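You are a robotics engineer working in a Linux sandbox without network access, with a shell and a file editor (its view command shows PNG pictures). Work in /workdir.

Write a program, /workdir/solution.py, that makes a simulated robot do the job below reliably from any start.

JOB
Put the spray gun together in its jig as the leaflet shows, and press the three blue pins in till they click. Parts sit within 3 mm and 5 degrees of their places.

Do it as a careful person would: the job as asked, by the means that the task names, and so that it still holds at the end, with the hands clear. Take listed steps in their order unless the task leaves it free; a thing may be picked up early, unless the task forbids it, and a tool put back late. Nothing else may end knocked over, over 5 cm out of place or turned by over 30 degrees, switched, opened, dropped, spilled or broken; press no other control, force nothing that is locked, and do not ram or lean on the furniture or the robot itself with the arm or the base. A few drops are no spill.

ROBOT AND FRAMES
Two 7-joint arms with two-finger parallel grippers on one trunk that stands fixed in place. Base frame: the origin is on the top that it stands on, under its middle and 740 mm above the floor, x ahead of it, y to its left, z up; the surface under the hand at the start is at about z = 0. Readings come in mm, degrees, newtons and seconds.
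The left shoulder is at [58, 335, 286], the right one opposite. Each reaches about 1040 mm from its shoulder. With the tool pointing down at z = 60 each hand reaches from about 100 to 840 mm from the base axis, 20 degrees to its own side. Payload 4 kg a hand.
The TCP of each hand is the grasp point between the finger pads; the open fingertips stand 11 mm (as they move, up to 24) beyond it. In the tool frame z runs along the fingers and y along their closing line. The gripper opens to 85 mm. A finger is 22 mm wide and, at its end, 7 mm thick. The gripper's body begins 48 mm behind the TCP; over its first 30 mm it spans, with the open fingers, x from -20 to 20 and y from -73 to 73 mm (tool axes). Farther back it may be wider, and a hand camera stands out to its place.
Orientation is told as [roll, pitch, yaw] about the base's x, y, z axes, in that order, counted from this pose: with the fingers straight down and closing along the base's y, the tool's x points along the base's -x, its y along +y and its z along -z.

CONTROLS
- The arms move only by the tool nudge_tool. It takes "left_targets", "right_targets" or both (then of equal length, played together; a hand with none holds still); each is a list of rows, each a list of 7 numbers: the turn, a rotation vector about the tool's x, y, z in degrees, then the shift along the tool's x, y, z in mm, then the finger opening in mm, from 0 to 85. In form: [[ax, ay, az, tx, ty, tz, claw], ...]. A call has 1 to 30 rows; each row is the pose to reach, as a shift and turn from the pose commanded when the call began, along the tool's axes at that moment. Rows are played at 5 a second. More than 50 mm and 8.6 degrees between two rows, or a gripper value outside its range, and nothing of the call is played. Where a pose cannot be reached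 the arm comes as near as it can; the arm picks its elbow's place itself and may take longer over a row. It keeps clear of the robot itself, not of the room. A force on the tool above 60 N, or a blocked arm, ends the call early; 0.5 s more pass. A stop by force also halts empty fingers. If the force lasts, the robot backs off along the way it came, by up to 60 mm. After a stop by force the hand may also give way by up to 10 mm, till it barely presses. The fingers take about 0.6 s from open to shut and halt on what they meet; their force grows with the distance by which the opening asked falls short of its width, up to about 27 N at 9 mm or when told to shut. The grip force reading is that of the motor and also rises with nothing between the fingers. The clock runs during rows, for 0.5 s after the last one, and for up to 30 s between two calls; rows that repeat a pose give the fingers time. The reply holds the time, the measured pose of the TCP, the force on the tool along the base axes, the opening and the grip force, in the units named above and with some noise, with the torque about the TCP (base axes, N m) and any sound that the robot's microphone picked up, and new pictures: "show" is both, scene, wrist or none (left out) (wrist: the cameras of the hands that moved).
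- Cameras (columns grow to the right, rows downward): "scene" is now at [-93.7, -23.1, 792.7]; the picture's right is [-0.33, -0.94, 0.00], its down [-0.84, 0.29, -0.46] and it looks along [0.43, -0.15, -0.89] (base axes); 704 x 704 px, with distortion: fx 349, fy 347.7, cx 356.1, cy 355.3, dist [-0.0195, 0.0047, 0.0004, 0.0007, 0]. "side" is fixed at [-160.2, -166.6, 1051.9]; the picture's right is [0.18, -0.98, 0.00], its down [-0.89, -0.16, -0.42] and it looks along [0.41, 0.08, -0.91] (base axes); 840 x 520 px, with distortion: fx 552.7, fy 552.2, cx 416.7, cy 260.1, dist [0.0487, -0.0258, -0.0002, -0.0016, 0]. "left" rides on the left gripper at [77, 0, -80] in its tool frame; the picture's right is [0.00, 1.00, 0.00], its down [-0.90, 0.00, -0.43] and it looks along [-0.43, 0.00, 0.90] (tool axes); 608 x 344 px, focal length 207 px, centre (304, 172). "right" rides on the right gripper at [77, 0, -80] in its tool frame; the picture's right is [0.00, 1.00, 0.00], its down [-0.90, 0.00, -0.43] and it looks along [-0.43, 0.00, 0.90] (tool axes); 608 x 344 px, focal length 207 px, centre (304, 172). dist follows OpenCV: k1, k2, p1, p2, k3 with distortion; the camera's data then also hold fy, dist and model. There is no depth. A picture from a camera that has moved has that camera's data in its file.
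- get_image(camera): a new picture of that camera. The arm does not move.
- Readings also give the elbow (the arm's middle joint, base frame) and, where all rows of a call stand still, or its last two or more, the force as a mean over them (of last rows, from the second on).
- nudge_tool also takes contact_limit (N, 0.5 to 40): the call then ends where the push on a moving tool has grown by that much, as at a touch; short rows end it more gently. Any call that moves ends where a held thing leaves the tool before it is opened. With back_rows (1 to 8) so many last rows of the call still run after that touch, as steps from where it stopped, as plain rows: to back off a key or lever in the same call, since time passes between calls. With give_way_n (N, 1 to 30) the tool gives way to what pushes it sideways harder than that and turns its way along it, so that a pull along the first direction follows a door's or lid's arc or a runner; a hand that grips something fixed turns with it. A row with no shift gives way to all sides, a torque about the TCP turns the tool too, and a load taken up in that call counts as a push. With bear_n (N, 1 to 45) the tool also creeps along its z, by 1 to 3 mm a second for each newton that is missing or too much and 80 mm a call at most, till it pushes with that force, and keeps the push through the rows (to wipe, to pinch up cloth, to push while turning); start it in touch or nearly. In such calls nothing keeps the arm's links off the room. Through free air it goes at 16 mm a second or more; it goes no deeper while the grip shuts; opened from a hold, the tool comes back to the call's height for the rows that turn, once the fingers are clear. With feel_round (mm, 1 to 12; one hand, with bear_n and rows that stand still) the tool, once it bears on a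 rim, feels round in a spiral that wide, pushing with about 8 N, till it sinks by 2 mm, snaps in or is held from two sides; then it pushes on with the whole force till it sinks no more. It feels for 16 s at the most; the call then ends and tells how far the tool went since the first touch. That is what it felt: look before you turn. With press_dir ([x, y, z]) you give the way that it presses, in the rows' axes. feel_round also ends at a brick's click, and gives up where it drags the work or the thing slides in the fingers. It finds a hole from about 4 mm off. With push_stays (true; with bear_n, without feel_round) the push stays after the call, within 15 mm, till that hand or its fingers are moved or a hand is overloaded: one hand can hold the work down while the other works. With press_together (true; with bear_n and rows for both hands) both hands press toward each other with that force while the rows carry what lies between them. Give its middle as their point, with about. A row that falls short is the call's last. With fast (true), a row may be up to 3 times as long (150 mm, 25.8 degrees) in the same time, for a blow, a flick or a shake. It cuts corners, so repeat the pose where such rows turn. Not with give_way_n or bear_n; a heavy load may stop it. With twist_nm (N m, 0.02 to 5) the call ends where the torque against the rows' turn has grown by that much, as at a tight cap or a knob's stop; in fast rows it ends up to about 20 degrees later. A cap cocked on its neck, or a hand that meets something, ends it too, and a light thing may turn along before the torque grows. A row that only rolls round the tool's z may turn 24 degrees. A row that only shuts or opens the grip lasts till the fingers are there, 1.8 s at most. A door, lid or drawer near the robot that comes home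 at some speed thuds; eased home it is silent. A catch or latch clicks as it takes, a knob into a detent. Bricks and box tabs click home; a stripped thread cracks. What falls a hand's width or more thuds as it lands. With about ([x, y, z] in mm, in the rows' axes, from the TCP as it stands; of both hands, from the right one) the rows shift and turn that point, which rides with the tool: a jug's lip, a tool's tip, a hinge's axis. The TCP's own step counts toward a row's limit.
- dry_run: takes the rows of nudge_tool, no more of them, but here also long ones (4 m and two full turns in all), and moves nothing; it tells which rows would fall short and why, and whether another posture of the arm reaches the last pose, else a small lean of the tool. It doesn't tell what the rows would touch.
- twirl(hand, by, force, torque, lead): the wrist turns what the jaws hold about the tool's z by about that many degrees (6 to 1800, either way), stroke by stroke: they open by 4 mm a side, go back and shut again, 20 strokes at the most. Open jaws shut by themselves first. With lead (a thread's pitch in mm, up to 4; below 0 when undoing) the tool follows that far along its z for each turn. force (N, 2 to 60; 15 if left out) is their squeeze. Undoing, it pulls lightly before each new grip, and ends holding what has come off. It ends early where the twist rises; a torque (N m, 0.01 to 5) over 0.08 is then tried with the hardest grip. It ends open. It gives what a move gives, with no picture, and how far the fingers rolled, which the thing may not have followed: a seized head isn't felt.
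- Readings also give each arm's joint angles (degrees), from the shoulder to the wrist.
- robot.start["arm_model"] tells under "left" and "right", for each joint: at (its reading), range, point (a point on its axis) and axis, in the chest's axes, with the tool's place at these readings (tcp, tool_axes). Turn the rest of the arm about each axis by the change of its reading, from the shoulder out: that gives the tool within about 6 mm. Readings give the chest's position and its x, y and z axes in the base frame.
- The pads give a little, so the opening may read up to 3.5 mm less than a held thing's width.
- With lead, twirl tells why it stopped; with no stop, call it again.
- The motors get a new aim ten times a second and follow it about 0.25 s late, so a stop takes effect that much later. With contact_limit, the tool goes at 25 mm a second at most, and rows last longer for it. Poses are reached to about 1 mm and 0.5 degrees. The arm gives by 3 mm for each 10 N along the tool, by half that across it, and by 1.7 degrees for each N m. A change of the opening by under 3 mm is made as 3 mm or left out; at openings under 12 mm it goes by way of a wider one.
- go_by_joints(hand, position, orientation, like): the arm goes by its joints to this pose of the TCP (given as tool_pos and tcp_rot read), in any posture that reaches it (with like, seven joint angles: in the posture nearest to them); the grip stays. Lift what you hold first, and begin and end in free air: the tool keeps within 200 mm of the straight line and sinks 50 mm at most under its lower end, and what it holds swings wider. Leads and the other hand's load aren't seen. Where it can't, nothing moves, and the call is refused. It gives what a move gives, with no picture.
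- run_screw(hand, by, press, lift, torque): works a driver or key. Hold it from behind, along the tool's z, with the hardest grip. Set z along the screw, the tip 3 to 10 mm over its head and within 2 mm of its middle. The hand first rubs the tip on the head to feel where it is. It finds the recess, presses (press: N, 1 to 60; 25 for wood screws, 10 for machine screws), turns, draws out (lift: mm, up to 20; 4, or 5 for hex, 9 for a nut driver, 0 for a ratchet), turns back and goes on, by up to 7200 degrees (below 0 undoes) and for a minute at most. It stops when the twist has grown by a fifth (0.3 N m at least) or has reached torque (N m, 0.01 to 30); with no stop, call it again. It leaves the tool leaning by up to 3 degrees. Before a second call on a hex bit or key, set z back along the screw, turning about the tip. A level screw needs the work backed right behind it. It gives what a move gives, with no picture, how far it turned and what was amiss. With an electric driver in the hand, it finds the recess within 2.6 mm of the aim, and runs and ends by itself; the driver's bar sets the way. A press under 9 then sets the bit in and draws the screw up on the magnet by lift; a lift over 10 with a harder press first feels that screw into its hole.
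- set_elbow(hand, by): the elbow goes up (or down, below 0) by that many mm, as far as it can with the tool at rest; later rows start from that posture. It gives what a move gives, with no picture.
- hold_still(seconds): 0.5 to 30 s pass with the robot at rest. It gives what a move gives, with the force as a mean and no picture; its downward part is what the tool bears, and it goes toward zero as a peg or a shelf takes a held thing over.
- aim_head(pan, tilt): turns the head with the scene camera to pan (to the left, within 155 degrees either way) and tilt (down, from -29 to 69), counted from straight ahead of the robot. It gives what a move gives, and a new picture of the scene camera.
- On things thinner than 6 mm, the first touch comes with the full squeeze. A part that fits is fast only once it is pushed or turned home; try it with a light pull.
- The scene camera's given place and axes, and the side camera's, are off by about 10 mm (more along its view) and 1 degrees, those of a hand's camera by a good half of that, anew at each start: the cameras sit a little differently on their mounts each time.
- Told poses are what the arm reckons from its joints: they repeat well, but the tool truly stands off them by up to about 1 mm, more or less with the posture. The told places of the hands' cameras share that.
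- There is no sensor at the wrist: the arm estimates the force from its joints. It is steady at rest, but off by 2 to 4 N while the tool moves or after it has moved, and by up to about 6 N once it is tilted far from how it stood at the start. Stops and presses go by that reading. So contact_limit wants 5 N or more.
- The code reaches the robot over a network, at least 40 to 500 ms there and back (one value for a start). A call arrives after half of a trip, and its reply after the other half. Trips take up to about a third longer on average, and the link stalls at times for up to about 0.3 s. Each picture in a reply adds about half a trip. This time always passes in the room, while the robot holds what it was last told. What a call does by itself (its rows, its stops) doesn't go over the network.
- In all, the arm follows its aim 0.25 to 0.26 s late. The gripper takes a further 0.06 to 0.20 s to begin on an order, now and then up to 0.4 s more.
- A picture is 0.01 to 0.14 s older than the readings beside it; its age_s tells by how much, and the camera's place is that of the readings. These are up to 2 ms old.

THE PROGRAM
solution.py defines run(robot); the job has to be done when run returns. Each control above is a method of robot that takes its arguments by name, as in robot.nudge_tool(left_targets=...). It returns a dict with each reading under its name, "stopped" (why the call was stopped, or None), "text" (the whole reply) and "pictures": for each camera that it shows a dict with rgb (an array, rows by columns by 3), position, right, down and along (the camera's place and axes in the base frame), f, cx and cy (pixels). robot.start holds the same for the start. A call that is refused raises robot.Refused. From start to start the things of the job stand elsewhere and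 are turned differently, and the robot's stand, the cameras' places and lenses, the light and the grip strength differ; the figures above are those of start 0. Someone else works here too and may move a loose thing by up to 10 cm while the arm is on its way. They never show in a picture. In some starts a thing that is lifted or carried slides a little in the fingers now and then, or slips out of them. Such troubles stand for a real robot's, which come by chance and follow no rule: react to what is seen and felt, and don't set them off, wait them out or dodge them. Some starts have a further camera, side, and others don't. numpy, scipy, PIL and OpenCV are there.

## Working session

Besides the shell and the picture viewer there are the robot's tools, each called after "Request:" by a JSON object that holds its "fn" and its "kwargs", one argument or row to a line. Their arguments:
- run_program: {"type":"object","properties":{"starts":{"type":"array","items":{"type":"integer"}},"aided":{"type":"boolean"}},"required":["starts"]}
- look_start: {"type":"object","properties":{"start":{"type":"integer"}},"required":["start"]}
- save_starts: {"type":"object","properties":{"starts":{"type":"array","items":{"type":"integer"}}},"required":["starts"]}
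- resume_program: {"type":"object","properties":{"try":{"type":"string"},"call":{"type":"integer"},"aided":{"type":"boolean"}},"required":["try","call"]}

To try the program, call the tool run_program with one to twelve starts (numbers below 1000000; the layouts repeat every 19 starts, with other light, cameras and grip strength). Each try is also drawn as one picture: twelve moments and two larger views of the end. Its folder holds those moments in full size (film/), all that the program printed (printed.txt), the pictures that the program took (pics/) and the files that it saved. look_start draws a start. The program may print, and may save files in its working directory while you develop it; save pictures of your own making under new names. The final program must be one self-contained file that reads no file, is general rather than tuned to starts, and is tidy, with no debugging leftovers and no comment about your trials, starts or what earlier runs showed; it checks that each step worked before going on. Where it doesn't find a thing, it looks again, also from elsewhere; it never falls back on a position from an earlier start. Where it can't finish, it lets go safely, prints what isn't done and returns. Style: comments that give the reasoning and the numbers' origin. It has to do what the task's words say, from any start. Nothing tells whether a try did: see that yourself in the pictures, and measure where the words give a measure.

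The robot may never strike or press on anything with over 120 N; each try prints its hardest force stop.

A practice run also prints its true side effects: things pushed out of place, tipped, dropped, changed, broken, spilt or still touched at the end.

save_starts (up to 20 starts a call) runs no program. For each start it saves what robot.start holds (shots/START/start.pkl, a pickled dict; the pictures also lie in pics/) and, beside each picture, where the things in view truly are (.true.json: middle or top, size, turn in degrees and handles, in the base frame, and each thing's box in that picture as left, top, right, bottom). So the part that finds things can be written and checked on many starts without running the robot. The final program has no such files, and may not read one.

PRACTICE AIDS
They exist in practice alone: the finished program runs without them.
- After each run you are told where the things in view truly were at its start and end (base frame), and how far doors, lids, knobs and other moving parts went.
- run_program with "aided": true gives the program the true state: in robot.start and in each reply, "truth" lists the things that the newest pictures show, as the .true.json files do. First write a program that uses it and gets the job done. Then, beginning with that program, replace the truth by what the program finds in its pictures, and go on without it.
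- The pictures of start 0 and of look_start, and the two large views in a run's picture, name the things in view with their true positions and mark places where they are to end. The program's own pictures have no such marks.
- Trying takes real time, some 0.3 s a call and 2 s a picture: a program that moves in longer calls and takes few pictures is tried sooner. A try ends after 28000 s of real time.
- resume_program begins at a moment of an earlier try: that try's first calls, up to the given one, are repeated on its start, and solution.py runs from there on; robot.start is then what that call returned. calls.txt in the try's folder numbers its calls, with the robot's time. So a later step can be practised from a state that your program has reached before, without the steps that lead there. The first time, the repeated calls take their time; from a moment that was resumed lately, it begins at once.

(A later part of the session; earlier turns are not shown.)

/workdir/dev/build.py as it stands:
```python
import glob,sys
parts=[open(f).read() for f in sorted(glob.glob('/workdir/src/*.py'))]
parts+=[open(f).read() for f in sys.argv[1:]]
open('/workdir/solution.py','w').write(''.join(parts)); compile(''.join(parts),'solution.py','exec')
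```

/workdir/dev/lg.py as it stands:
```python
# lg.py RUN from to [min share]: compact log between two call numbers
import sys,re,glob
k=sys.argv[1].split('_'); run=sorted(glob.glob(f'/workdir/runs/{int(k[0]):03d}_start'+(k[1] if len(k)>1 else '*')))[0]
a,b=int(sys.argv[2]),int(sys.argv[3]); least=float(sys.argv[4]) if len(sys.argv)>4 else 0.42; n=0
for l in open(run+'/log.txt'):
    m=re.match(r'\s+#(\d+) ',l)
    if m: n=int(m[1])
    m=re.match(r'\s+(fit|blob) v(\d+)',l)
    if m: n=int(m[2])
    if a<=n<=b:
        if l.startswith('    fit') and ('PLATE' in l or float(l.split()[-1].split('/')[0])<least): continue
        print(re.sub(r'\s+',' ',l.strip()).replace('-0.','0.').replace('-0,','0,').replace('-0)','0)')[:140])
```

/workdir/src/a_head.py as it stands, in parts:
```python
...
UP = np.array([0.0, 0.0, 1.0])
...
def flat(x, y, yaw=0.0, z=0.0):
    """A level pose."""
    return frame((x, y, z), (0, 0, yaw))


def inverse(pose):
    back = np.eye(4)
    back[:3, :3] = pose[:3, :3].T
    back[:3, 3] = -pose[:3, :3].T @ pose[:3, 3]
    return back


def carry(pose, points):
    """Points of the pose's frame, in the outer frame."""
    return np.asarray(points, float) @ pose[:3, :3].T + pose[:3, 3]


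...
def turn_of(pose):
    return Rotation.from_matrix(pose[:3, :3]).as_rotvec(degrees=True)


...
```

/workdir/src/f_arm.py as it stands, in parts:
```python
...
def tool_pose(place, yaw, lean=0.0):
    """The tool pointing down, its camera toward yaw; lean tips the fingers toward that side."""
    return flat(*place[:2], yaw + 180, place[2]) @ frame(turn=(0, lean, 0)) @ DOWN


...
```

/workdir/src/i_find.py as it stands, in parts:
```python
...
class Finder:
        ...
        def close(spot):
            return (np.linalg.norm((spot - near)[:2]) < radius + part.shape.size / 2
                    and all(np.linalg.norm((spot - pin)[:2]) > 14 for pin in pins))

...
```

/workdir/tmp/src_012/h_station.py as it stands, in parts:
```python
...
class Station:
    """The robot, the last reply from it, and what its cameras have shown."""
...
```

View /workdir/tmp/a.png

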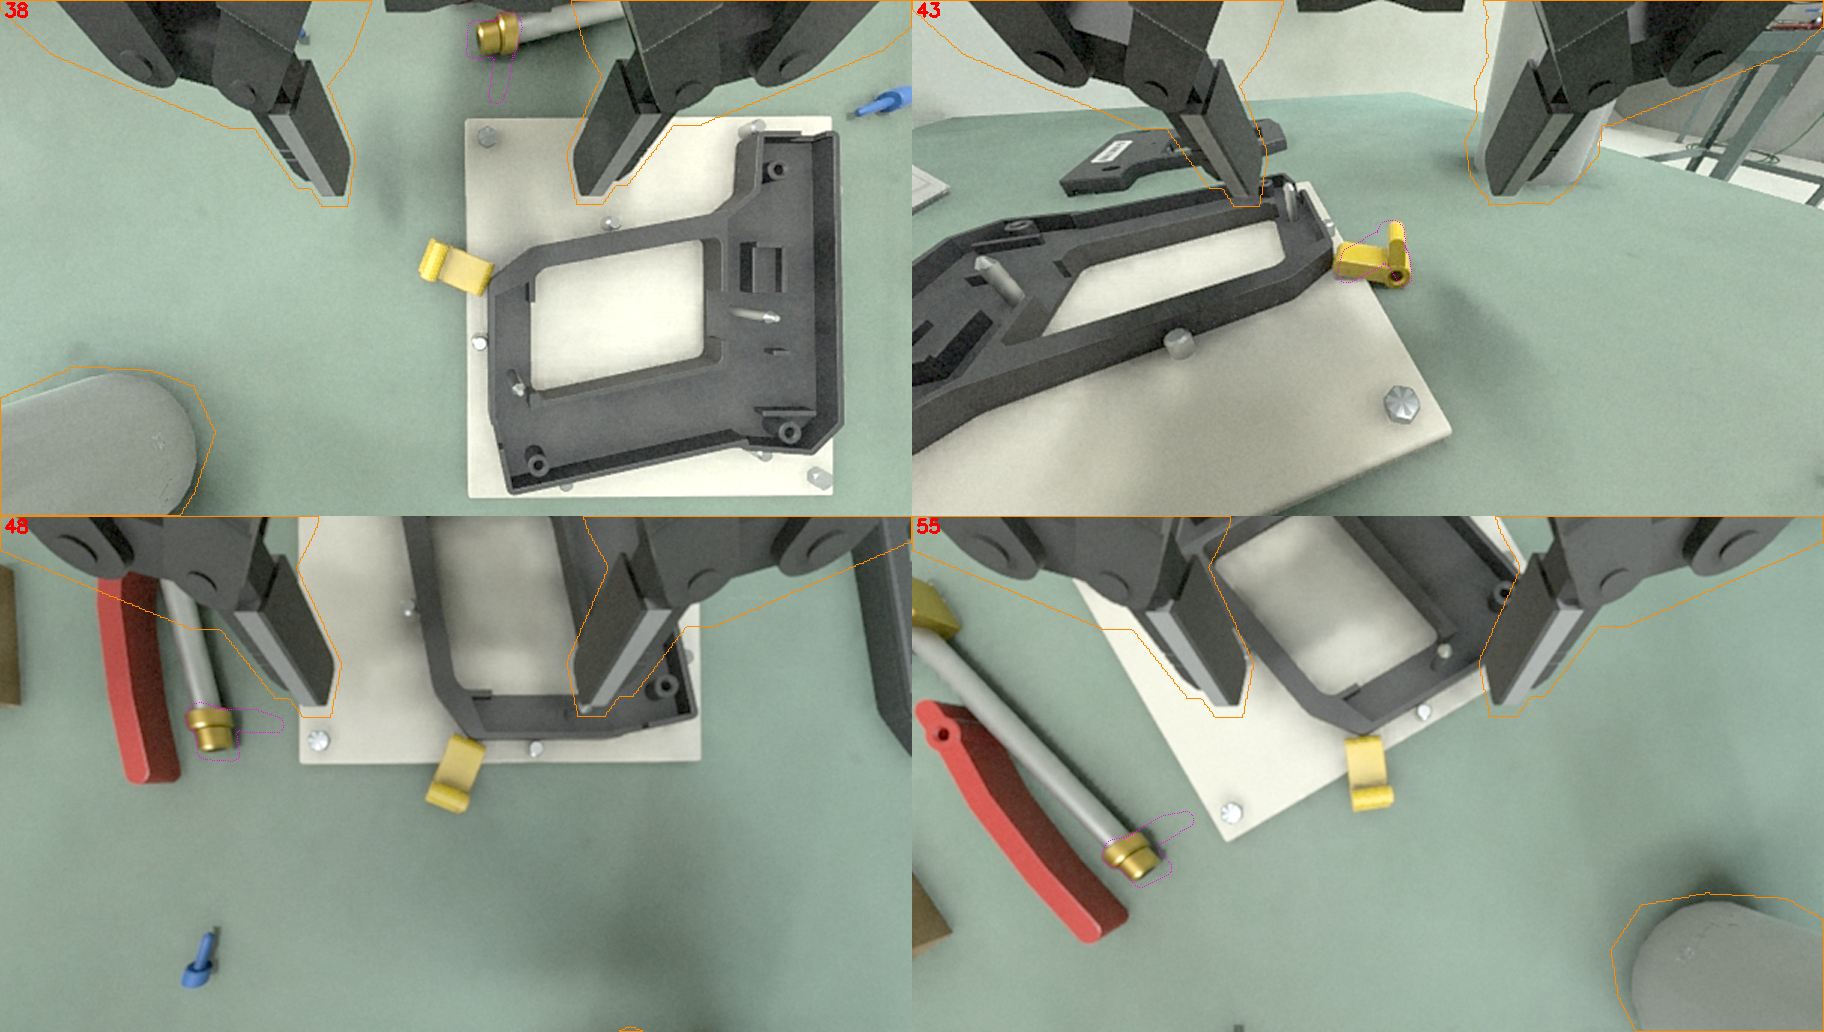

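```bash
cd /workdir; python3 dev/lg.py 13_13 150 300 0.5| cut -c1-170
```

```text
fit v150 PIN [ 0.7 0.1 0. 0.9 0.4] 0.97/36
fit v150 PIN [ 0.3 0.3 0. 0. 0. 0.3] 0.50/26
options (192.4,17.7,6.5|[ -6.9 1.5 155.3]) 0 rD0:3.4 rD1:3.6 lD1:7.4 lD0:7.4
#151 462s r go (172.3,-82.9,111.7|-24,0,55) q[1,48,-30,121,-25,54,148]
#153 465s r go (213.9,8.2,61.3|-25,0,55) q[22,55,-13,105,-39,61,154]
fit v152 PIN+PIN [ 0.3 0. 0.1 0.5 5.3] 0.00/0 0.88/33
#155 470s r nu (198.8,14.9,25.3|-24,0,49) gap 25.6 F[-1, 0, 0]
#156 471s r nu (198.7,14.9,25.3|-24,0,49) gap 11.5 F[-1, 0, 0]
#157 474s r nu (198.6,14.8,73.6|-24,0,49) gap 11.5 F[-2, 0, 0] off[1.5 0.4 0.2]
TRUTH push pin [179, 24, 54, 81, 80]
#158 477s r go (243.6,-36.0,78.2|-34,0,18) q[29,31,-18,122,-15,32,114] off[0.9 0.9 0.2]
TRUTH push pin [238, -31, 50, 102, 48]
#159 479s r go (266.7,-61.3,80.4|-40,0,2) q[49,26,-2,125,-2,29,92] off[1.3 0.4 0.4]
TRUTH push pin [267, -61, 51, 103, 33]
#160 481s r go (288.8,-86.9,83.4|-45,0,-14) q[72,28,18,124,10,32,70] off[1.4 0.8 0.5]
TRUTH push pin [295, -92, 55, 101, 17]
#161 482s r go (311.5,-112.0,85.3|-50,0,-30) q[90,37,34,122,13,38,60] off[1. 0.4 0.9]
TRUTH push pin [322, -124, 60, 97, 1]
#163 486s r nu (312.8,-113.6,62.6|-50,0,-30) gap 11.5 F[0, 0, 4] off[1.7 0.4 0.8]
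TRUTH push pin [323, -125, 37, 97, 1]
#164 488s r nu (312.9,-113.6,61.4|-50,0,-30) gap 17.6 F[1, -1, 1] off[ 1.1 0.3 0.3]
#165 491s r nu (306.3,-107.2,104.5|-50,0,-30) gap 85.1 F[1, 0, 2]
blob v166 (322.9,-125.6,51.6|[ 69.2 69.3 -69.2]) moved [0.5 1.5] 0.85
sits pin 1 True
#167 495s r go (323.5,-126.9,102.6|-60,0,0) q[55,23,23,125,-16,35,99]
#168 496s r nu (323.2,-127.3,82.9|-60,0,0) gap 0.0 F[1, -1, 1]
#169 501s r nu (323.8,-127.0,62.6|-60,0,0) gap 0.0 F[0, -1, 4] TOUCH snap
TRUTH push pin [323, -125, 25, 97, 0]
#170 504s r nu (323.2,-126.8,97.8|-60,0,0) gap 85.1 F[-1, 0, 1]
===== pin 2 at call 170
options (61.1,85.2,5.8|[ 0. 0. -34.5]) 120 rD0:6.1 rD1:7.1 lD0:11.1 rF2:15.5
#171 509s r go (106.3,77.5,64.1|0,0,25) q[74,40,11,107,-38,52,144]
fit v172 PIN [0.8 0.3 0. 1.2 -1.6] 1.00/37
fit v172 PIN [0.6 0.1 0. 0. 0. 0.2] 0.84/19
options (64.6,82.8,6.3|[ 1.2 3.8 -34.7]) 0 rD0:5.8 rD1:7.2 rF12:19.1 rF14:20.5
#173 514s r go (100.8,74.0,114.0|-14,-10,22) q[66,36,-3,102,-22,57,111]
#174 521s r go (87.3,60.5,112.5|261,0,-28) q[84,44,-1,86,-1,78,-3]
REFUSED go_by_joints [ 58. 89. 111.] [ 102. 60. -12. 69. 31. 101. -141.] go_by_joints was refused: it found no way there; nothing moved
#175 528s r go (68.1,82.6,110.8|175,32,35) q[99,58,-10,71,26,97,-121]
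REFUSED go_by_joints [ 58. 89. 111.] [ 102. 60. -12. 69. 31. 101. -141.] go_by_joints was refused: it found no way there; nothing moved
#176 530s r nu (58.7,89.8,111.1|160,18,48) gap 85.1 F[1, 0, 1]
REFUSED go_by_joints [ 45. 97. 111.] [ 130. 69. 43. 67. 0. 95. -130.] go_by_joints was refused: it found no way there; nothing moved
#177 532s r nu (44.8,96.9,111.4|145,0,56) gap 85.1 F[2, -1, 0]
REFUSED go_by_joints [45. 97. 61.] [ 133. 77. 52. 66. -10. 92. -126.] go_by_joints was refused: it found no way there; nothing moved
#178 534s r nu (44.7,96.5,61.1|145,0,56) gap 85.1 F[2, -1, 3]
fit v179 PIN [0.2 0.1 0. 0.3 0.8] 0.91/33
#180 536s r nu (48.1,94.7,57.2|145,0,55) gap 25.9 F[1, 0, 0]
#181 538s r nu (48.1,94.7,57.2|145,0,55) gap 0.0 F[1, 0, 0]
Setback: the fingers didn't close on the pin 2.
#182 539s r nu (48.1,94.7,57.2|145,0,55) gap 6.1 F[1, 0, 0]
#183 542s r nu (35.9,102.6,94.4|145,0,55) gap 85.1 F[1, 1, 0]
===== pin 2 at call 183
options (64.5,83.0,6.5|[ 1.4 4.6 -35. ]) 120 rD1:6.5 rD0:11.3 rF2:15.7 rF3:15.7
TRAVEL FAILED 183 (105.4,92.6,63.7|30,0,25) the arm finds no free way
options (146.8,192.1,5.8|[ 0. 0. 78.]) 120 lD1:8.1 rD1:10.0 rF2:14.9 rF3:15.2
#184 551s r go (408.0,-160.1,195.6|168,0,33) q[-6,26,-70,128,72,59,-122]
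#185 561s r go (225.9,-621.6,325.4|197,0,3) q[-127,28,-94,98,25,82,47]
#186 562s r go (172.7,-640.3,340.1|200,0,0) q[-134,28,-96,96,28,88,56]
#187 572s l go (264.2,251.5,139.3|262,0,18) q[104,40,94,137,-29,50,-71]
#188 577s l go (167.2,175.1,64.2|-60,0,25) q[92,40,49,132,-29,50,-139]
fit v189 PIN [0.1 0.4 0. -2.1 0.6] 0.92/36
fit v189 PIN [0.3 0.2 0. 0. 0. 0.1] 0.68/19
options (144.9,188.7,6.5|[-3.4 4.1 80.3]) 0 lD0:3.8 lD1:4.1 rD1:10.1 rF3:18.5
#190 582s l go (239.9,148.4,111.4|261,0,55) q[90,50,26,106,10,75,-150]
#192 584s l go (141.1,165.7,61.3|260,0,55) q[102,55,25,113,-1,68,-156]
fit v191 PIN+PIN [0.3 0.8 0.1 0.3 3. ] 0.00/0 0.77/31
#194 589s l nu (143.0,182.0,24.8|260,0,52) gap 25.3 F[1, 0, 1]
#195 591s l nu (143.0,182.0,24.9|260,0,52) gap 12.2 F[1, 0, 1]
TRUTH push pin [147, 203, 6, -7, 90]
#196 593s l nu (143.1,182.2,73.3|260,0,52) gap 12.2 F[-1, 0, -2] off[ 0.2 0.7 0.7]
TRUTH push pin [146, 203, 54, -7, 90]
#197 595s l go (200.1,54.5,78.9|-77,0,15) q[90,34,35,118,-19,49,-146] off[ 0.7 0.2 0.7]
TRUTH push pin [199, 60, 51, 98, 53]
#198 597s l go (250.8,-70.1,82.3|-64,0,-8) q[89,35,35,114,-37,34,-146] off[ 0.6 0.1 -1.4]
TRUTH push pin [253, -75, 55, 113, 31]
#199 598s l go (293.3,-183.2,84.2|-55,0,-23) q[90,40,32,106,-46,21,-153] off[ 1.1 0.2 -1.3]
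TRUTH push pin [300, -193, 59, 123, 16]
#200 600s l go (317.8,-251.2,86.2|-50,0,-30) q[96,48,41,98,-59,20,-151] off[ 0.5 0.3 -1.2]
TRUTH push pin [328, -263, 63, 127, 8]
#202 604s l nu (318.8,-250.4,62.2|-50,0,-30) gap 12.2 F[1, -1, -1] off[ 0.6 0.3 -1.3]
TRUTH push pin [329, -262, 39, 127, 7]
#203 606s l nu (318.6,-250.4,61.0|-50,0,-30) gap 18.2 F[0, 0, -1] off[ 0.4 0.5 -1.4]
#204 609s l nu (312.7,-243.1,103.8|-50,0,-30) gap 85.1 F[0, 0, -1]
blob v205 (329.3,-263.2,50.4|[ 69.6 69.1 -69.6]) moved [ 1.7 0.9] 0.71
sits pin 2 True
#206 620s l go (322.5,-255.7,102.3|82,2,7) q[68,53,11,63,-17,62,44]
#207 626s l go (327.8,-262.5,102.6|-30,0,0) q[61,58,-12,51,10,72,139]
#208 628s l nu (327.6,-261.9,83.2|-30,0,0) gap 0.0 F[0, 1, 1]
#209 633s l nu (326.6,-262.7,66.9|-30,0,0) gap 0.0 F[-6, 8, 20]
TRUTH gun valve [250, -178, 20, -90, 0]
TRUTH push pin [328, -262, 29, 127, 5]
#210 636s l nu (326.9,-262.8,66.5|-30,0,0) gap 0.0 F[-12, 19, 46]
#211 639s l nu (328.9,-261.8,66.9|-30,1,0) gap 85.1 F[-2, 1, 0] snap
TRUTH push pin [329, -262, 26, 128, 1]
Setback: pin 2 doesn't click in.
===== pin 2 at call 211
#212 643s l go (344.8,-232.8,95.3|60,0,25) q[51,49,-1,77,-30,48,87]
blob v213 (328.8,-262.0,50.4|[ 69.3 69.3 -69.3]) moved [0.3 0.2] 0.9
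sits pin 2 True
#214 647s l go (328.6,-262.4,102.9|60,0,0) q[66,57,1,52,-1,71,55]
#215 648s l nu (328.1,-262.5,83.2|60,0,0) gap 0.0 F[1, -1, -1]
#216 654s l nu (328.6,-263.0,62.8|60,0,0) gap 0.0 F[-2, 5, 13]
#217 656s l nu (328.8,-263.0,62.5|60,0,0) gap 0.0 F[-5, 12, 32]
#218 659s l nu (328.3,-260.6,75.7|60,0,0) gap 84.8 F[-1, 0, 1]
===== pin 3 at call 218
options (61.1,85.2,5.8|[ 0. 0. -34.5]) 120 lD0:8.0 rD0:9.4 rD1:10.0 lF18:18.4
#219 666s l go (155.5,2.8,66.7|13,0,19) q[43,34,-19,122,-15,32,120]
#220 668s l go (106.8,77.7,64.0|0,0,25) q[39,33,-21,132,-19,32,139]
fit v221 PIN [0.7 0.2 0. 1. 0.5] 0.97/36
fit v221 PIN [0.5 0.1 0. 0. 0. 0.1] 0.89/18
options (64.1,83.2,6.5|[ 1.5 4.9 -35. ]) 0 rD0:8.9 rD1:10.0 rF12:22.1 rF14:23.5
#222 677s l go (343.4,459.5,233.3|213,0,-15) q[19,24,63,105,-19,79,18]
#223 682s l go (172.8,640.5,339.8|-20,0,0) q[6,17,98,99,-17,84,-66]
#224 689s r go (429.8,-288.7,208.9|174,0,26) q[-56,15,-79,130,52,33,-67]
#225 697s r go (181.5,66.2,94.2|152,0,48) q[100,51,1,92,37,75,-150]
REFUSED go_by_joints [115. 87. 78.] [ 132. 71. 54. 80. -9. 77. -118.] go_by_joints was refused: it found no way there; nothing moved
#226 699s r nu (114.1,86.9,77.5|148,0,52) gap 85.1 F[2, -1, 0]
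REFUSED go_by_joints [45. 97. 62.] [ 133. 76. 52. 67. -11. 91. -125.] go_by_joints was refused: it found no way there; nothing moved
#227 701s r nu (44.3,96.2,61.8|145,0,55) gap 85.1 F[2, -1, -1]
fit v228 PIN [ 0.3 0. 0. 0.3 0.1] 0.97/34
#229 704s r nu (48.5,93.9,57.0|145,0,55) gap 25.3 F[2, -1, 0]
#230 705s r nu (48.5,93.9,56.9|145,0,55) gap 0.0 F[2, -1, 0]
Setback: the fingers didn't close on the pin 3.
#231 707s r nu (48.5,93.8,56.9|145,0,55) gap 6.1 F[2, -1, 0]
#232 710s r nu (36.3,101.8,94.9|145,0,54) gap 84.8 F[4, 0, 0]
===== pin 3 at call 232
options (64.5,83.1,6.6|[ 1.7 5.4 -34.7]) 120 rD1:6.3 rD0:11.4 rF3:15.7 rF2:15.7
#233 728s r go (105.1,92.3,193.6|30,0,25) q[69,35,-5,85,-14,79,142]
#234 730s r go (105.8,92.9,63.8|30,0,25) q[69,46,-4,92,-16,62,147]
fit v235 PIN [0.5 0.2 0. 0.7 -1.6] 1.00/38
fit v235 PIN [0.1 0.2 0. 0. 0. 0.3] 0.89/19
options (65.1,83.3,6.3|[ 1.2 3.8 -35.3]) 0 rD1:7.1 rD0:12.0 rF12:19.1 rF14:20.5
#236 743s r go (83.7,74.1,194.2|209,38,1) q[98,45,1,73,14,98,-70]
#237 749s r go (47.7,95.2,108.1|145,0,48) q[98,59,-22,73,38,99,-165]
#238 750s r go (48.0,95.0,64.3|145,0,48) q[100,63,-20,73,38,94,-166]
fit v239 PIN [0.4 0.5 0. 0.1 0.3] 0.91/35
#240 753s r nu (53.7,90.9,57.6|145,0,46) gap 25.6 F[3, 1, 0]
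#241 755s r nu (53.7,90.9,57.5|145,0,46) gap 0.0 F[3, 1, 0]
Setback: the fingers didn't close on the pin 3.
#242 756s r nu (53.7,90.9,57.5|145,0,46) gap 6.1 F[3, 1, 0]
#243 759s r nu (42.5,97.9,97.4|145,0,46) gap 85.1 F[2, 0, 0]
===== pin 3 at call 243
options (64.8,82.7,6.6|[ 1.8 5.6 -35.2]) 120 rD0:11.4 rD1:12.3 rF2:15.7 rF3:15.7
#244 768s r go (70.4,76.2,133.7|248,20,-24) q[86,47,-15,78,15,87,-36]
#245 778s r go (105.3,91.7,113.5|30,0,25) q[62,42,-16,90,-7,67,138]
#246 779s r go (105.1,92.0,63.0|30,0,25) q[65,47,-11,92,-10,61,142]
fit v247 PIN [0.7 0.3 0. 1. -1. ] 1.00/37
fit v247 PIN [0.2 0.3 0. 0. 0. 0. ] 0.89/19
options (64.6,83.0,6.4|[ 1.4 4.3 -35. ]) 0 rD0:12.0 rD1:13.1 rF12:19.1 rF14:20.5
TRAVEL FAILED 247 (44.9,96.9,61.3|145,0,56) the arm finds no free way
Setback: the arm finds no free way.
===== pin 3 at call 247
options (64.6,83.0,6.4|[ 1.4 4.3 -35. ]) 120 rD1:12.4 rF2:15.7 rF3:15.7 rF4:16.9
#248 783s r go (105.4,92.8,64.0|30,0,25) q[63,47,-14,91,-8,61,141]
fit v249 PIN [0.6 0.2 0. 0.9 -1.7] 1.00/39
fit v249 PIN [0.1 0.2 0. 0. 0. 0.2] 0.89/19
options (64.8,83.0,6.3|[ 1.2 3.6 -35.1]) 0 rD1:13.1 rD0:18.1 rF12:19.1 rF14:20.5
#250 796s r go (88.0,69.5,194.8|209,40,1) q[97,45,1,73,14,99,-70]
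#251 802s r go (47.3,94.5,107.8|145,0,48) q[98,59,-23,73,39,99,-165]
#252 803s r go (47.7,95.2,64.0|145,0,48) q[100,63,-20,73,38,95,-166]
fit v253 PIN [0.3 0.1 0. 0.2 0.5] 0.91/33
#254 806s r nu (53.2,90.7,57.6|145,0,46) gap 25.6 F[2, 0, 1]
#255 808s r nu (53.1,90.8,57.8|145,0,46) gap 0.0 F[2, 0, 1]
Setback: the fingers didn't close on the pin 3.
#256 809s r nu (53.1,90.9,57.7|145,0,46) gap 6.1 F[2, 0, 1]
#257 812s r nu (42.5,98.3,98.1|145,0,46) gap 85.1 F[1, 1, 1]
===== pin 3 at call 257
options (64.7,82.7,6.6|[ 1.8 5.8 -34.9]) 120 rF2:15.7 rF3:15.7 rF9:17.0 rF4:17.0
#258 821s r go (70.6,76.3,133.9|249,20,-24) q[86,47,-14,78,15,87,-35]
#259 830s r go (105.7,92.0,113.7|30,0,25) q[62,43,-16,90,-7,67,138]
#260 832s r go (105.7,92.8,63.2|30,0,25) q[65,47,-12,92,-10,61,142]
fit v261 PIN [0.7 0.4 0. 0.5 0.6] 1.00/38
fit v261 PIN [0.2 0.2 0. 0. 0. 0.1] 0.84/19
options (64.6,83.2,6.5|[ 1.5 4.7 -35.5]) 0 rD0:17.9 rD1:19.0 rF12:19.1 rF14:20.5
TRAVEL FAILED 261 (45.2,97.0,61.6|144,0,55) the arm finds no free way
Setback: the arm finds no free way.
===== pin 3 at call 261
options (64.6,83.2,6.5|[ 1.5 4.7 -35.5]) 120 rF2:15.7 rF3:15.7 rF4:16.9 rF9:16.9
#262 836s r go (105.3,92.7,63.7|30,0,25) q[64,47,-14,92,-8,60,141]
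fit v263 PIN [0.6 0.3 0. 0.5 -1. ] 1.00/36
fit v263 PIN [ 0.3 0. 0. 0. 0. 0.3] 0.74/19
options (65.3,83.2,6.4|[ 1.4 4.4 -35.5]) 0 rD1:19.0 rF12:19.1 rF14:20.5 rF16:20.9
#264 849s r go (88.0,69.6,195.2|209,39,1) q[97,44,0,74,14,98,-71]
#265 855s r go (48.2,95.2,108.3|144,0,48) q[98,59,-23,73,38,99,-165]
#266 856s r go (48.6,95.0,64.8|144,0,48) q[100,63,-20,73,38,94,-166]
fit v267 PIN [0.6 0.4 0. 0.1 0.1] 0.89/35
#268 859s r nu (53.7,90.8,58.2|145,0,47) gap 25.6 F[1, 0, 0]
#269 860s r nu (53.5,90.9,58.3|145,0,47) gap 0.0 F[1, 0, 0]
Setback: the fingers didn't close on the pin 3.
#270 862s r nu (53.5,90.9,58.3|145,0,47) gap 6.1 F[1, 0, 0]
#271 865s r nu (43.3,98.8,97.2|145,0,46) gap 85.1 F[1, 0, 2]
===== pin 3 at call 271
options (64.8,82.7,6.6|[ 1.7 5.4 -35.3]) 120 rF3:15.7 rF2:15.7 rF4:17.0 rF9:17.0
#272 874s r go (73.2,75.4,130.9|263,9,-29) q[84,47,-14,79,12,86,-18]
#273 883s r go (105.6,91.9,113.7|30,0,25) q[62,43,-16,90,-7,67,138]
#274 884s r go (105.7,92.0,63.2|30,0,25) q[65,47,-12,92,-10,61,142]
fit v275 PIN [0.6 0.4 0. 0.6 0.8] 1.00/38
fit v275 PIN [ 0.1 0.1 0. 0. 0. 0.2] 0.89/19
options (65.3,83.0,6.5|[ 1.4 4.5 -35.3]) 0 rF12:19.1 rF14:20.5 rF16:20.9 rD0:24.0
#276 890s r go (92.5,84.4,116.0|-39,0,14) q[76,26,0,116,-24,34,84]
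#277 896s r go (76.3,75.4,119.4|235,0,0) q[112,30,34,111,-23,46,-10]
#278 897s r go (75.7,75.6,69.3|235,0,0) q[110,36,32,114,-29,39,-5]
fit v279 PIN [-1. 0.7 0. 0.5 -1.7] 0.97/38
#280 902s r nu (74.9,74.8,24.6|234,0,0) gap 36.5 F[-1, -1, 1]
#281 903s r nu (74.9,75.0,24.9|234,0,0) gap 26.9 F[-1, -1, 1]
#282 906s r nu (74.8,74.6,73.1|234,0,0) gap 26.9 F[-1, -2, 3] off[ 1.6 0.6 0.3]
TRUTH push pin [75, 76, 54, -37, 89]
#283 913s r go (-20.0,140.0,73.0|-60,0,0) q[89,40,-16,98,15,44,8] off[ 1.7 0.3 0.4]
TRUTH push pin [-21, 141, 54, 25, 89]
#284 917s r nu (-20.1,140.5,25.8|-60,0,0) gap 26.9 F[0, -1, 1] off[ 2.1 0. 0.6]
TRUTH push pin [-21, 142, 7, 20, 89]
#285 918s r nu (-20.2,140.5,25.7|-60,0,0) gap 32.6 F[0, -1, 1] off[-1.1 0.5 0.3]
TRUTH push pin [-20, 139, 6, -59, 90]
#286 921s r nu (-19.6,140.4,70.2|-60,0,0) gap 85.1 F[0, 0, 2]
fit v287 PIN [0.2 0.6 0. -1.7 -1.1] 0.86/37
options (-30.4,131.4,6.4|[-1.1 4.3 28.3]) 0 lD1:8.6 rF2:14.5 rF3:14.5 rF5:16.7
#288 928s r go (443.5,-228.6,255.1|-65,0,0) q[-22,22,-50,98,18,68,82]
#289 934s r go (172.6,-639.6,339.9|-70,0,0) q[-134,28,-96,96,28,88,146]
#290 941s l go (-169.0,361.8,184.3|138,0,33) q[-116,33,60,115,-8,74,-135]
#291 944s l go (-96.8,209.5,114.6|208,0,48) q[-169,71,80,112,-32,94,-116]
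REFUSED go_by_joints [-81. 180. 98.] [ 153. 45. 14. 110. 0. 73. -166.] go_by_joints was refused: it found no way there; nothing moved
#293 947s l nu (-80.7,179.9,98.1|208,0,48) gap 84.8 F[0, 0, 0]
REFUSED go_by_joints [-65. 151. 82.] [ 156. 50. 27. 109. -4. 71. -155.] go_by_joints was refused: it found no way there; nothing moved
#294 948s l nu (-69.7,158.2,84.9|208,0,48) gap 84.8 F[-1, 0, 0]
REFUSED go_by_joints [-63. 146. 78.] [ 147. 48. 14. 109. 3. 70. -164.] go_by_joints was refused: it found no way there; nothing moved
#295 950s l nu (-68.9,157.0,83.5|208,0,48) gap 84.8 F[0, 0, 1]
TRAVEL FAILED 292 (-48.7,121.6,65.0|208,0,48) a move fell short
Setback: a move fell short.
===== pin 3 at call 295
options (-30.4,131.4,6.4|[-1.1 4.3 28.3]) 120 lD1:11.6 rF2:17.5 rF3:17.5 lF6:18.5
REFUSED go_by_joints [-62. 145. 77.] [ 147. 42. 15. 114. 2. 63. -163.] go_by_joints was refused: it found no way there; nothing moved
#296 952s l nu (-68.9,155.6,82.2|208,0,46) gap 84.8 F[0, 0, 1]
REFUSED go_by_joints [-62. 144. 76.] [ 147. 42. 15. 115. 2. 62. -163.] go_by_joints was refused: it found no way there; nothing moved
#297 954s l nu (-68.3,154.2,81.0|207,0,45) gap 84.8 F[0, 0, 1]
TRAVEL FAILED 295 (-48.6,120.5,63.7|210,0,25) a move fell short
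#298 962s l go (-87.2,580.1,259.8|175,0,14) q[-71,49,111,110,-41,104,-165]
#299 963s l go (-31.9,615.7,280.0|171,0,10) q[-58,53,119,109,-43,110,-169]
#300 976s l go (31.4,639.1,300.1|167,0,7) q[-158,48,-110,103,38,92,57]
```

```bash
cd /workdir; cat > tmp/x_dry.py <<'E'

def run(robot):
    st=Station(robot); out=open('dry.txt','w')
    def rows(arm,poses,op): 
        return [[*turn_of(inverse(arm.aim)@p).tolist(),*(inverse(arm.aim)@p)[:3,3].tolist(),op] for p in poses]
    for arm in st.arms:
        for bearing in (0,45,-45,90,-90,120,-120):
            for rel,lean in ((0,0),(90,0),(180,0),(180,50)):
                d=carry(flat(0,0,bearing),(1,0,0))
                poses=[tool_pose(d*300+200*UP,bearing+rel,lean)]+[tool_pose(d*r+30*UP,bearing+rel,lean) for r in range(300,20,-10)]
                try: r=robot.dry_run(**{arm.side+'_targets':rows(arm,poses,85)}); t=r['text']
                except robot.Refused as e: t='REFUSED '+str(e)
                out.write(f'{arm.side} bearing {bearing} rel {rel} lean {lean}: {t}\n')
    out.close()
E
python3 dev/build.py tmp/x_dry.py
```

```text
(no output)
```

Request:
{"fn": "run_program", "kwargs": {
  "starts": [13],
  "aided": true
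}}

```text
start 13: the program ran to its end; ended at 17 s after 56 calls; force stops 0; side effects: none; picture: runs/014_start13/film.png
truly, at the start (base frame, mm): safety catch middle [44.0, -84.0, 10.0], turned -141.0 degrees; trigger middle [196.0, 31.0, 10.0], turned -88.0 degrees; gun valve middle [278.0, 64.0, 10.0], turned -90.0 degrees; gun cover middle [244.0, -521.0, 7.0], turned 177.0 degrees; trigger spring middle [328.0, 126.0, 25.0], turned -85.0 degrees; push pin middle [146.0, 92.0, 6.0], turned -65.0 degrees; push pin middle [147.0, 202.0, 6.0], turned 81.0 degrees; push pin middle [75.0, 75.0, 6.0], turned -35.0 degrees; leaflet middle [503.0, -209.0, 133.0], turned -91.0 degrees; pump manifold middle [340.0, 330.0, 28.0], turned -90.0 degrees; gun shell middle [264.0, -199.0, 20.0], turned -90.0 degrees; parts block middle [306.0, 124.0, 11.0], turned -85.0 degrees; leaflet middle [529.0, 570.0, 133.0], turned -90.0 degrees; plunger seal middle [240.0, 277.0, 5.0], turned -90.0 degrees; plunger seal middle [240.0, 341.0, 5.0], turned -90.0 degrees; plunger seal middle [240.0, 405.0, 5.0], turned -90.0 degrees
truly, at the end (base frame, mm): safety catch middle [44.0, -84.0, 10.0], turned -141.0 degrees; trigger middle [196.0, 31.0, 10.0], turned -88.0 degrees; gun valve middle [278.0, 64.0, 10.0], turned -90.0 degrees; gun cover middle [244.0, -521.0, 7.0], turned 177.0 degrees; trigger spring middle [328.0, 126.0, 25.0], turned -85.0 degrees; push pin middle [146.0, 92.0, 6.0], turned -65.0 degrees; push pin middle [147.0, 202.0, 6.0], turned 81.0 degrees; push pin middle [75.0, 75.0, 6.0], turned -35.0 degrees; leaflet middle [503.0, -209.0, 133.0], turned -91.0 degrees; pump manifold middle [340.0, 330.0, 28.0], turned -90.0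 degrees; gun shell middle [264.0, -199.0, 20.0], turned -90.0 degrees; parts block middle [306.0, 124.0, 11.0], turned -85.0 degrees; leaflet middle [529.0, 570.0, 133.0], turned -90.0 degrees; plunger seal middle [240.0, 277.0, 5.0], turned -90.0 degrees; plunger seal middle [240.0, 341.0, 5.0], turned -90.0 degrees; plunger seal middle [240.0, 405.0, 5.0], turned -90.0 degrees
```

```bash
cd /workdir; head -c 5000 runs/014_start13/dry.txt
```

```text
right bearing 0 rel 0 lean 0: right hand would fall short: row 1, 2, 3, 4, 5, 6, 7, 8, 9, 10, 11, 12, 13, 14, 15, 16, 17, 18, 19, 20, 21, 22, 23, 24, 25, 26, 27, 28, 29 (row 1: joint 6, 7 at its end (1 is at the shoulder); short by 81.0 mm and 72.0 degrees; no clear posture reaches the last pose from here)
right bearing 0 rel 90 lean 0: right hand would fall short: row 22, 23, 24, 25, 26, 27, 28, 29 (row 22: the arm would meet the robot's body; short by 11.0 mm and 0.0 degrees; no clear posture reaches the last pose from here)
right bearing 0 rel 180 lean 0: right hand would fall short: row 22, 23, 24, 25, 26, 27, 28, 29 (row 22: the arm would meet the robot's body; short by 8.0 mm and 0.0 degrees; no clear posture reaches the last pose from here)
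right bearing 0 rel 180 lean 50: right hand would fall short: row 28, 29 (row 28: the arm would meet the robot's body; short by 9.0 mm and 0.0 degrees; no clear posture reaches the last pose from here)
right bearing 45 rel 0 lean 0: right hand would fall short: row 26, 27, 28, 29 (row 26: the arm would meet the robot's body; short by 10.0 mm and 0.0 degrees; no clear posture reaches the last pose from here)
right bearing 45 rel 90 lean 0: right hand would fall short: row 22, 23, 24, 25, 26, 27, 28, 29 (row 22: the arm would meet the robot's body; short by 10.0 mm and 0.0 degrees; no clear posture reaches the last pose from here)
right bearing 45 rel 180 lean 0: right hand would fall short: row 22, 23, 24, 25, 26, 27, 28, 29 (row 22: the arm would meet the robot's body; short by 10.0 mm and 0.0 degrees; no clear posture reaches the last pose from here)
right bearing 45 rel 180 lean 50: right hand would fall short: row 1, 2, 3, 4, 5, 6, 7, 8, 9, 10, 11, 12, 13, 14, 15, 16, 17, 18, 19, 20, 21, 22, 23, 24, 25, 26, 27, 28, 29 (row 1: the arm would meet the other arm; short by 126.0 mm and 21.0 degrees; no clear posture reaches the last pose from here)
right bearing -45 rel 0 lean 0: right hand would fall short: row 2, 3, 4, 5, 6, 7, 8, 9, 10, 11, 12, 13, 14, 15, 16, 17, 18, 26, 27, 28, 29 (row 2: joint 4, 7 at its end (1 is at the shoulder); short by 82.0 mm and 0.0 degrees; no clear posture reaches the last pose from here)
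right bearing -45 rel 90 lean 0: right hand would fall short: row 2, 3, 4, 5, 6, 7, 8, 9, 10, 11, 12, 13, 14, 15, 16, 22, 23, 24, 25, 26, 27, 28, 29 (row 2: joint 4 at its end (1 is at the shoulder); short by 83.0 mm and 0.0 degrees; no clear posture reaches the last pose from here)
right bearing -45 rel 180 lean 0: right hand would fall short: row 2, 3, 4, 5, 6, 7, 8, 9, 10, 11, 12, 13, 14, 15, 16, 22, 23, 24, 25, 26, 27, 28, 29 (row 2: joint 4 at its end (1 is at the shoulder); short by 83.0 mm and 0.0 degrees; no clear posture reaches the last pose from here)
right bearing -45 rel 180 lean 50: right hand would fall short: row 16, 17, 18, 19, 20, 21, 22, 23, 24, 25, 26, 27, 28, 29 (row 16: joint 4 at its end (1 is at the shoulder); short by 8.0 mm and 0.0 degrees; no clear posture reaches the last pose from here)
right bearing 90 rel 0 lean 0: right hand would fall short: row 1, 2, 3, 4, 5, 6, 7, 8, 9, 10, 11, 12, 13, 14, 15, 16, 17, 18, 19, 20, 21, 22, 23, 24, 25, 26, 27, 28, 29 (row 1: the arm would meet the other arm; short by 167.0 mm and 25.0 degrees; no clear posture reaches the last pose from here)
right bearing 90 rel 90 lean 0: right hand would fall short: row 1, 2, 3, 4, 5, 6, 7, 8, 9, 10, 11, 12, 13, 22, 23, 24, 25, 26, 27, 28, 29 (row 1: the arm would meet the other arm; short by 148.0 mm and 0.0 degrees; no clear posture reaches the last pose from here)
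right bearing 90 rel 180 lean 0: right hand would fall short: row 1, 2, 3, 4, 5, 6, 7, 8, 9, 10, 11, 12, 13, 14, 21, 22, 23, 24, 25, 26, 27, 28, 29 (row 1: the arm would meet the other arm; short by 127.0 mm and 19.0 degrees; no clear posture reaches the last pose from here)
right bearing 90 rel 180 lean 50: right hand would fall short: row 1, 2, 3, 4, 5, 6, 7, 8, 9, 10, 11, 12, 13, 14, 15, 16, 17, 18, 19, 20, 21, 22, 23, 24, 25, 26, 27, 28, 29 (row 1: joint 6 at its end (1 is at the shoulder); short by 225.0 mm and 37.0 degrees; no clear posture reaches the last pose from here)
right bearing -90 rel 0 lean 0: right hand would fall short: row 1, 2, 3, 4, 5, 6, 7, 8, 9, 10, 11, 12, 13, 14, 15, 16, 17, 18, 19, 20, 21, 22, 23, 24, 25, 26, 27, 28, 29 (row 1: the arm would meet the robot's body; short by 188.0 mm and 35.0 degrees; no clear posture reaches the last pose from here)
right bearing -90 rel 90 lean 0: right hand would fall short: row 1, 2, 3, 4, 5, 6, 7, 8, 9, 10, 11, 12, 13, 14, 15, 16, 17, 18, 19, 20, 21, 22, 23, 24, 25, 26, 27, 28, 29 (row 1: the arm would meet the robot's body; short by 177.0 mm and 65.0 degrees; no clear posture reaches the last pose from here)
right bearing -90 rel 180 lean 0: right hand would fall short: row 1, 2, 3, 4, 5, 6, 7, 8, 9, 10, 11, 12, 13, 14, 15, 16, 17, 18, 19, 20, 21, 22, 23, 24, 25, 26, 27, 28, 29 (row 1: the arm would meet the robot's body;
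```

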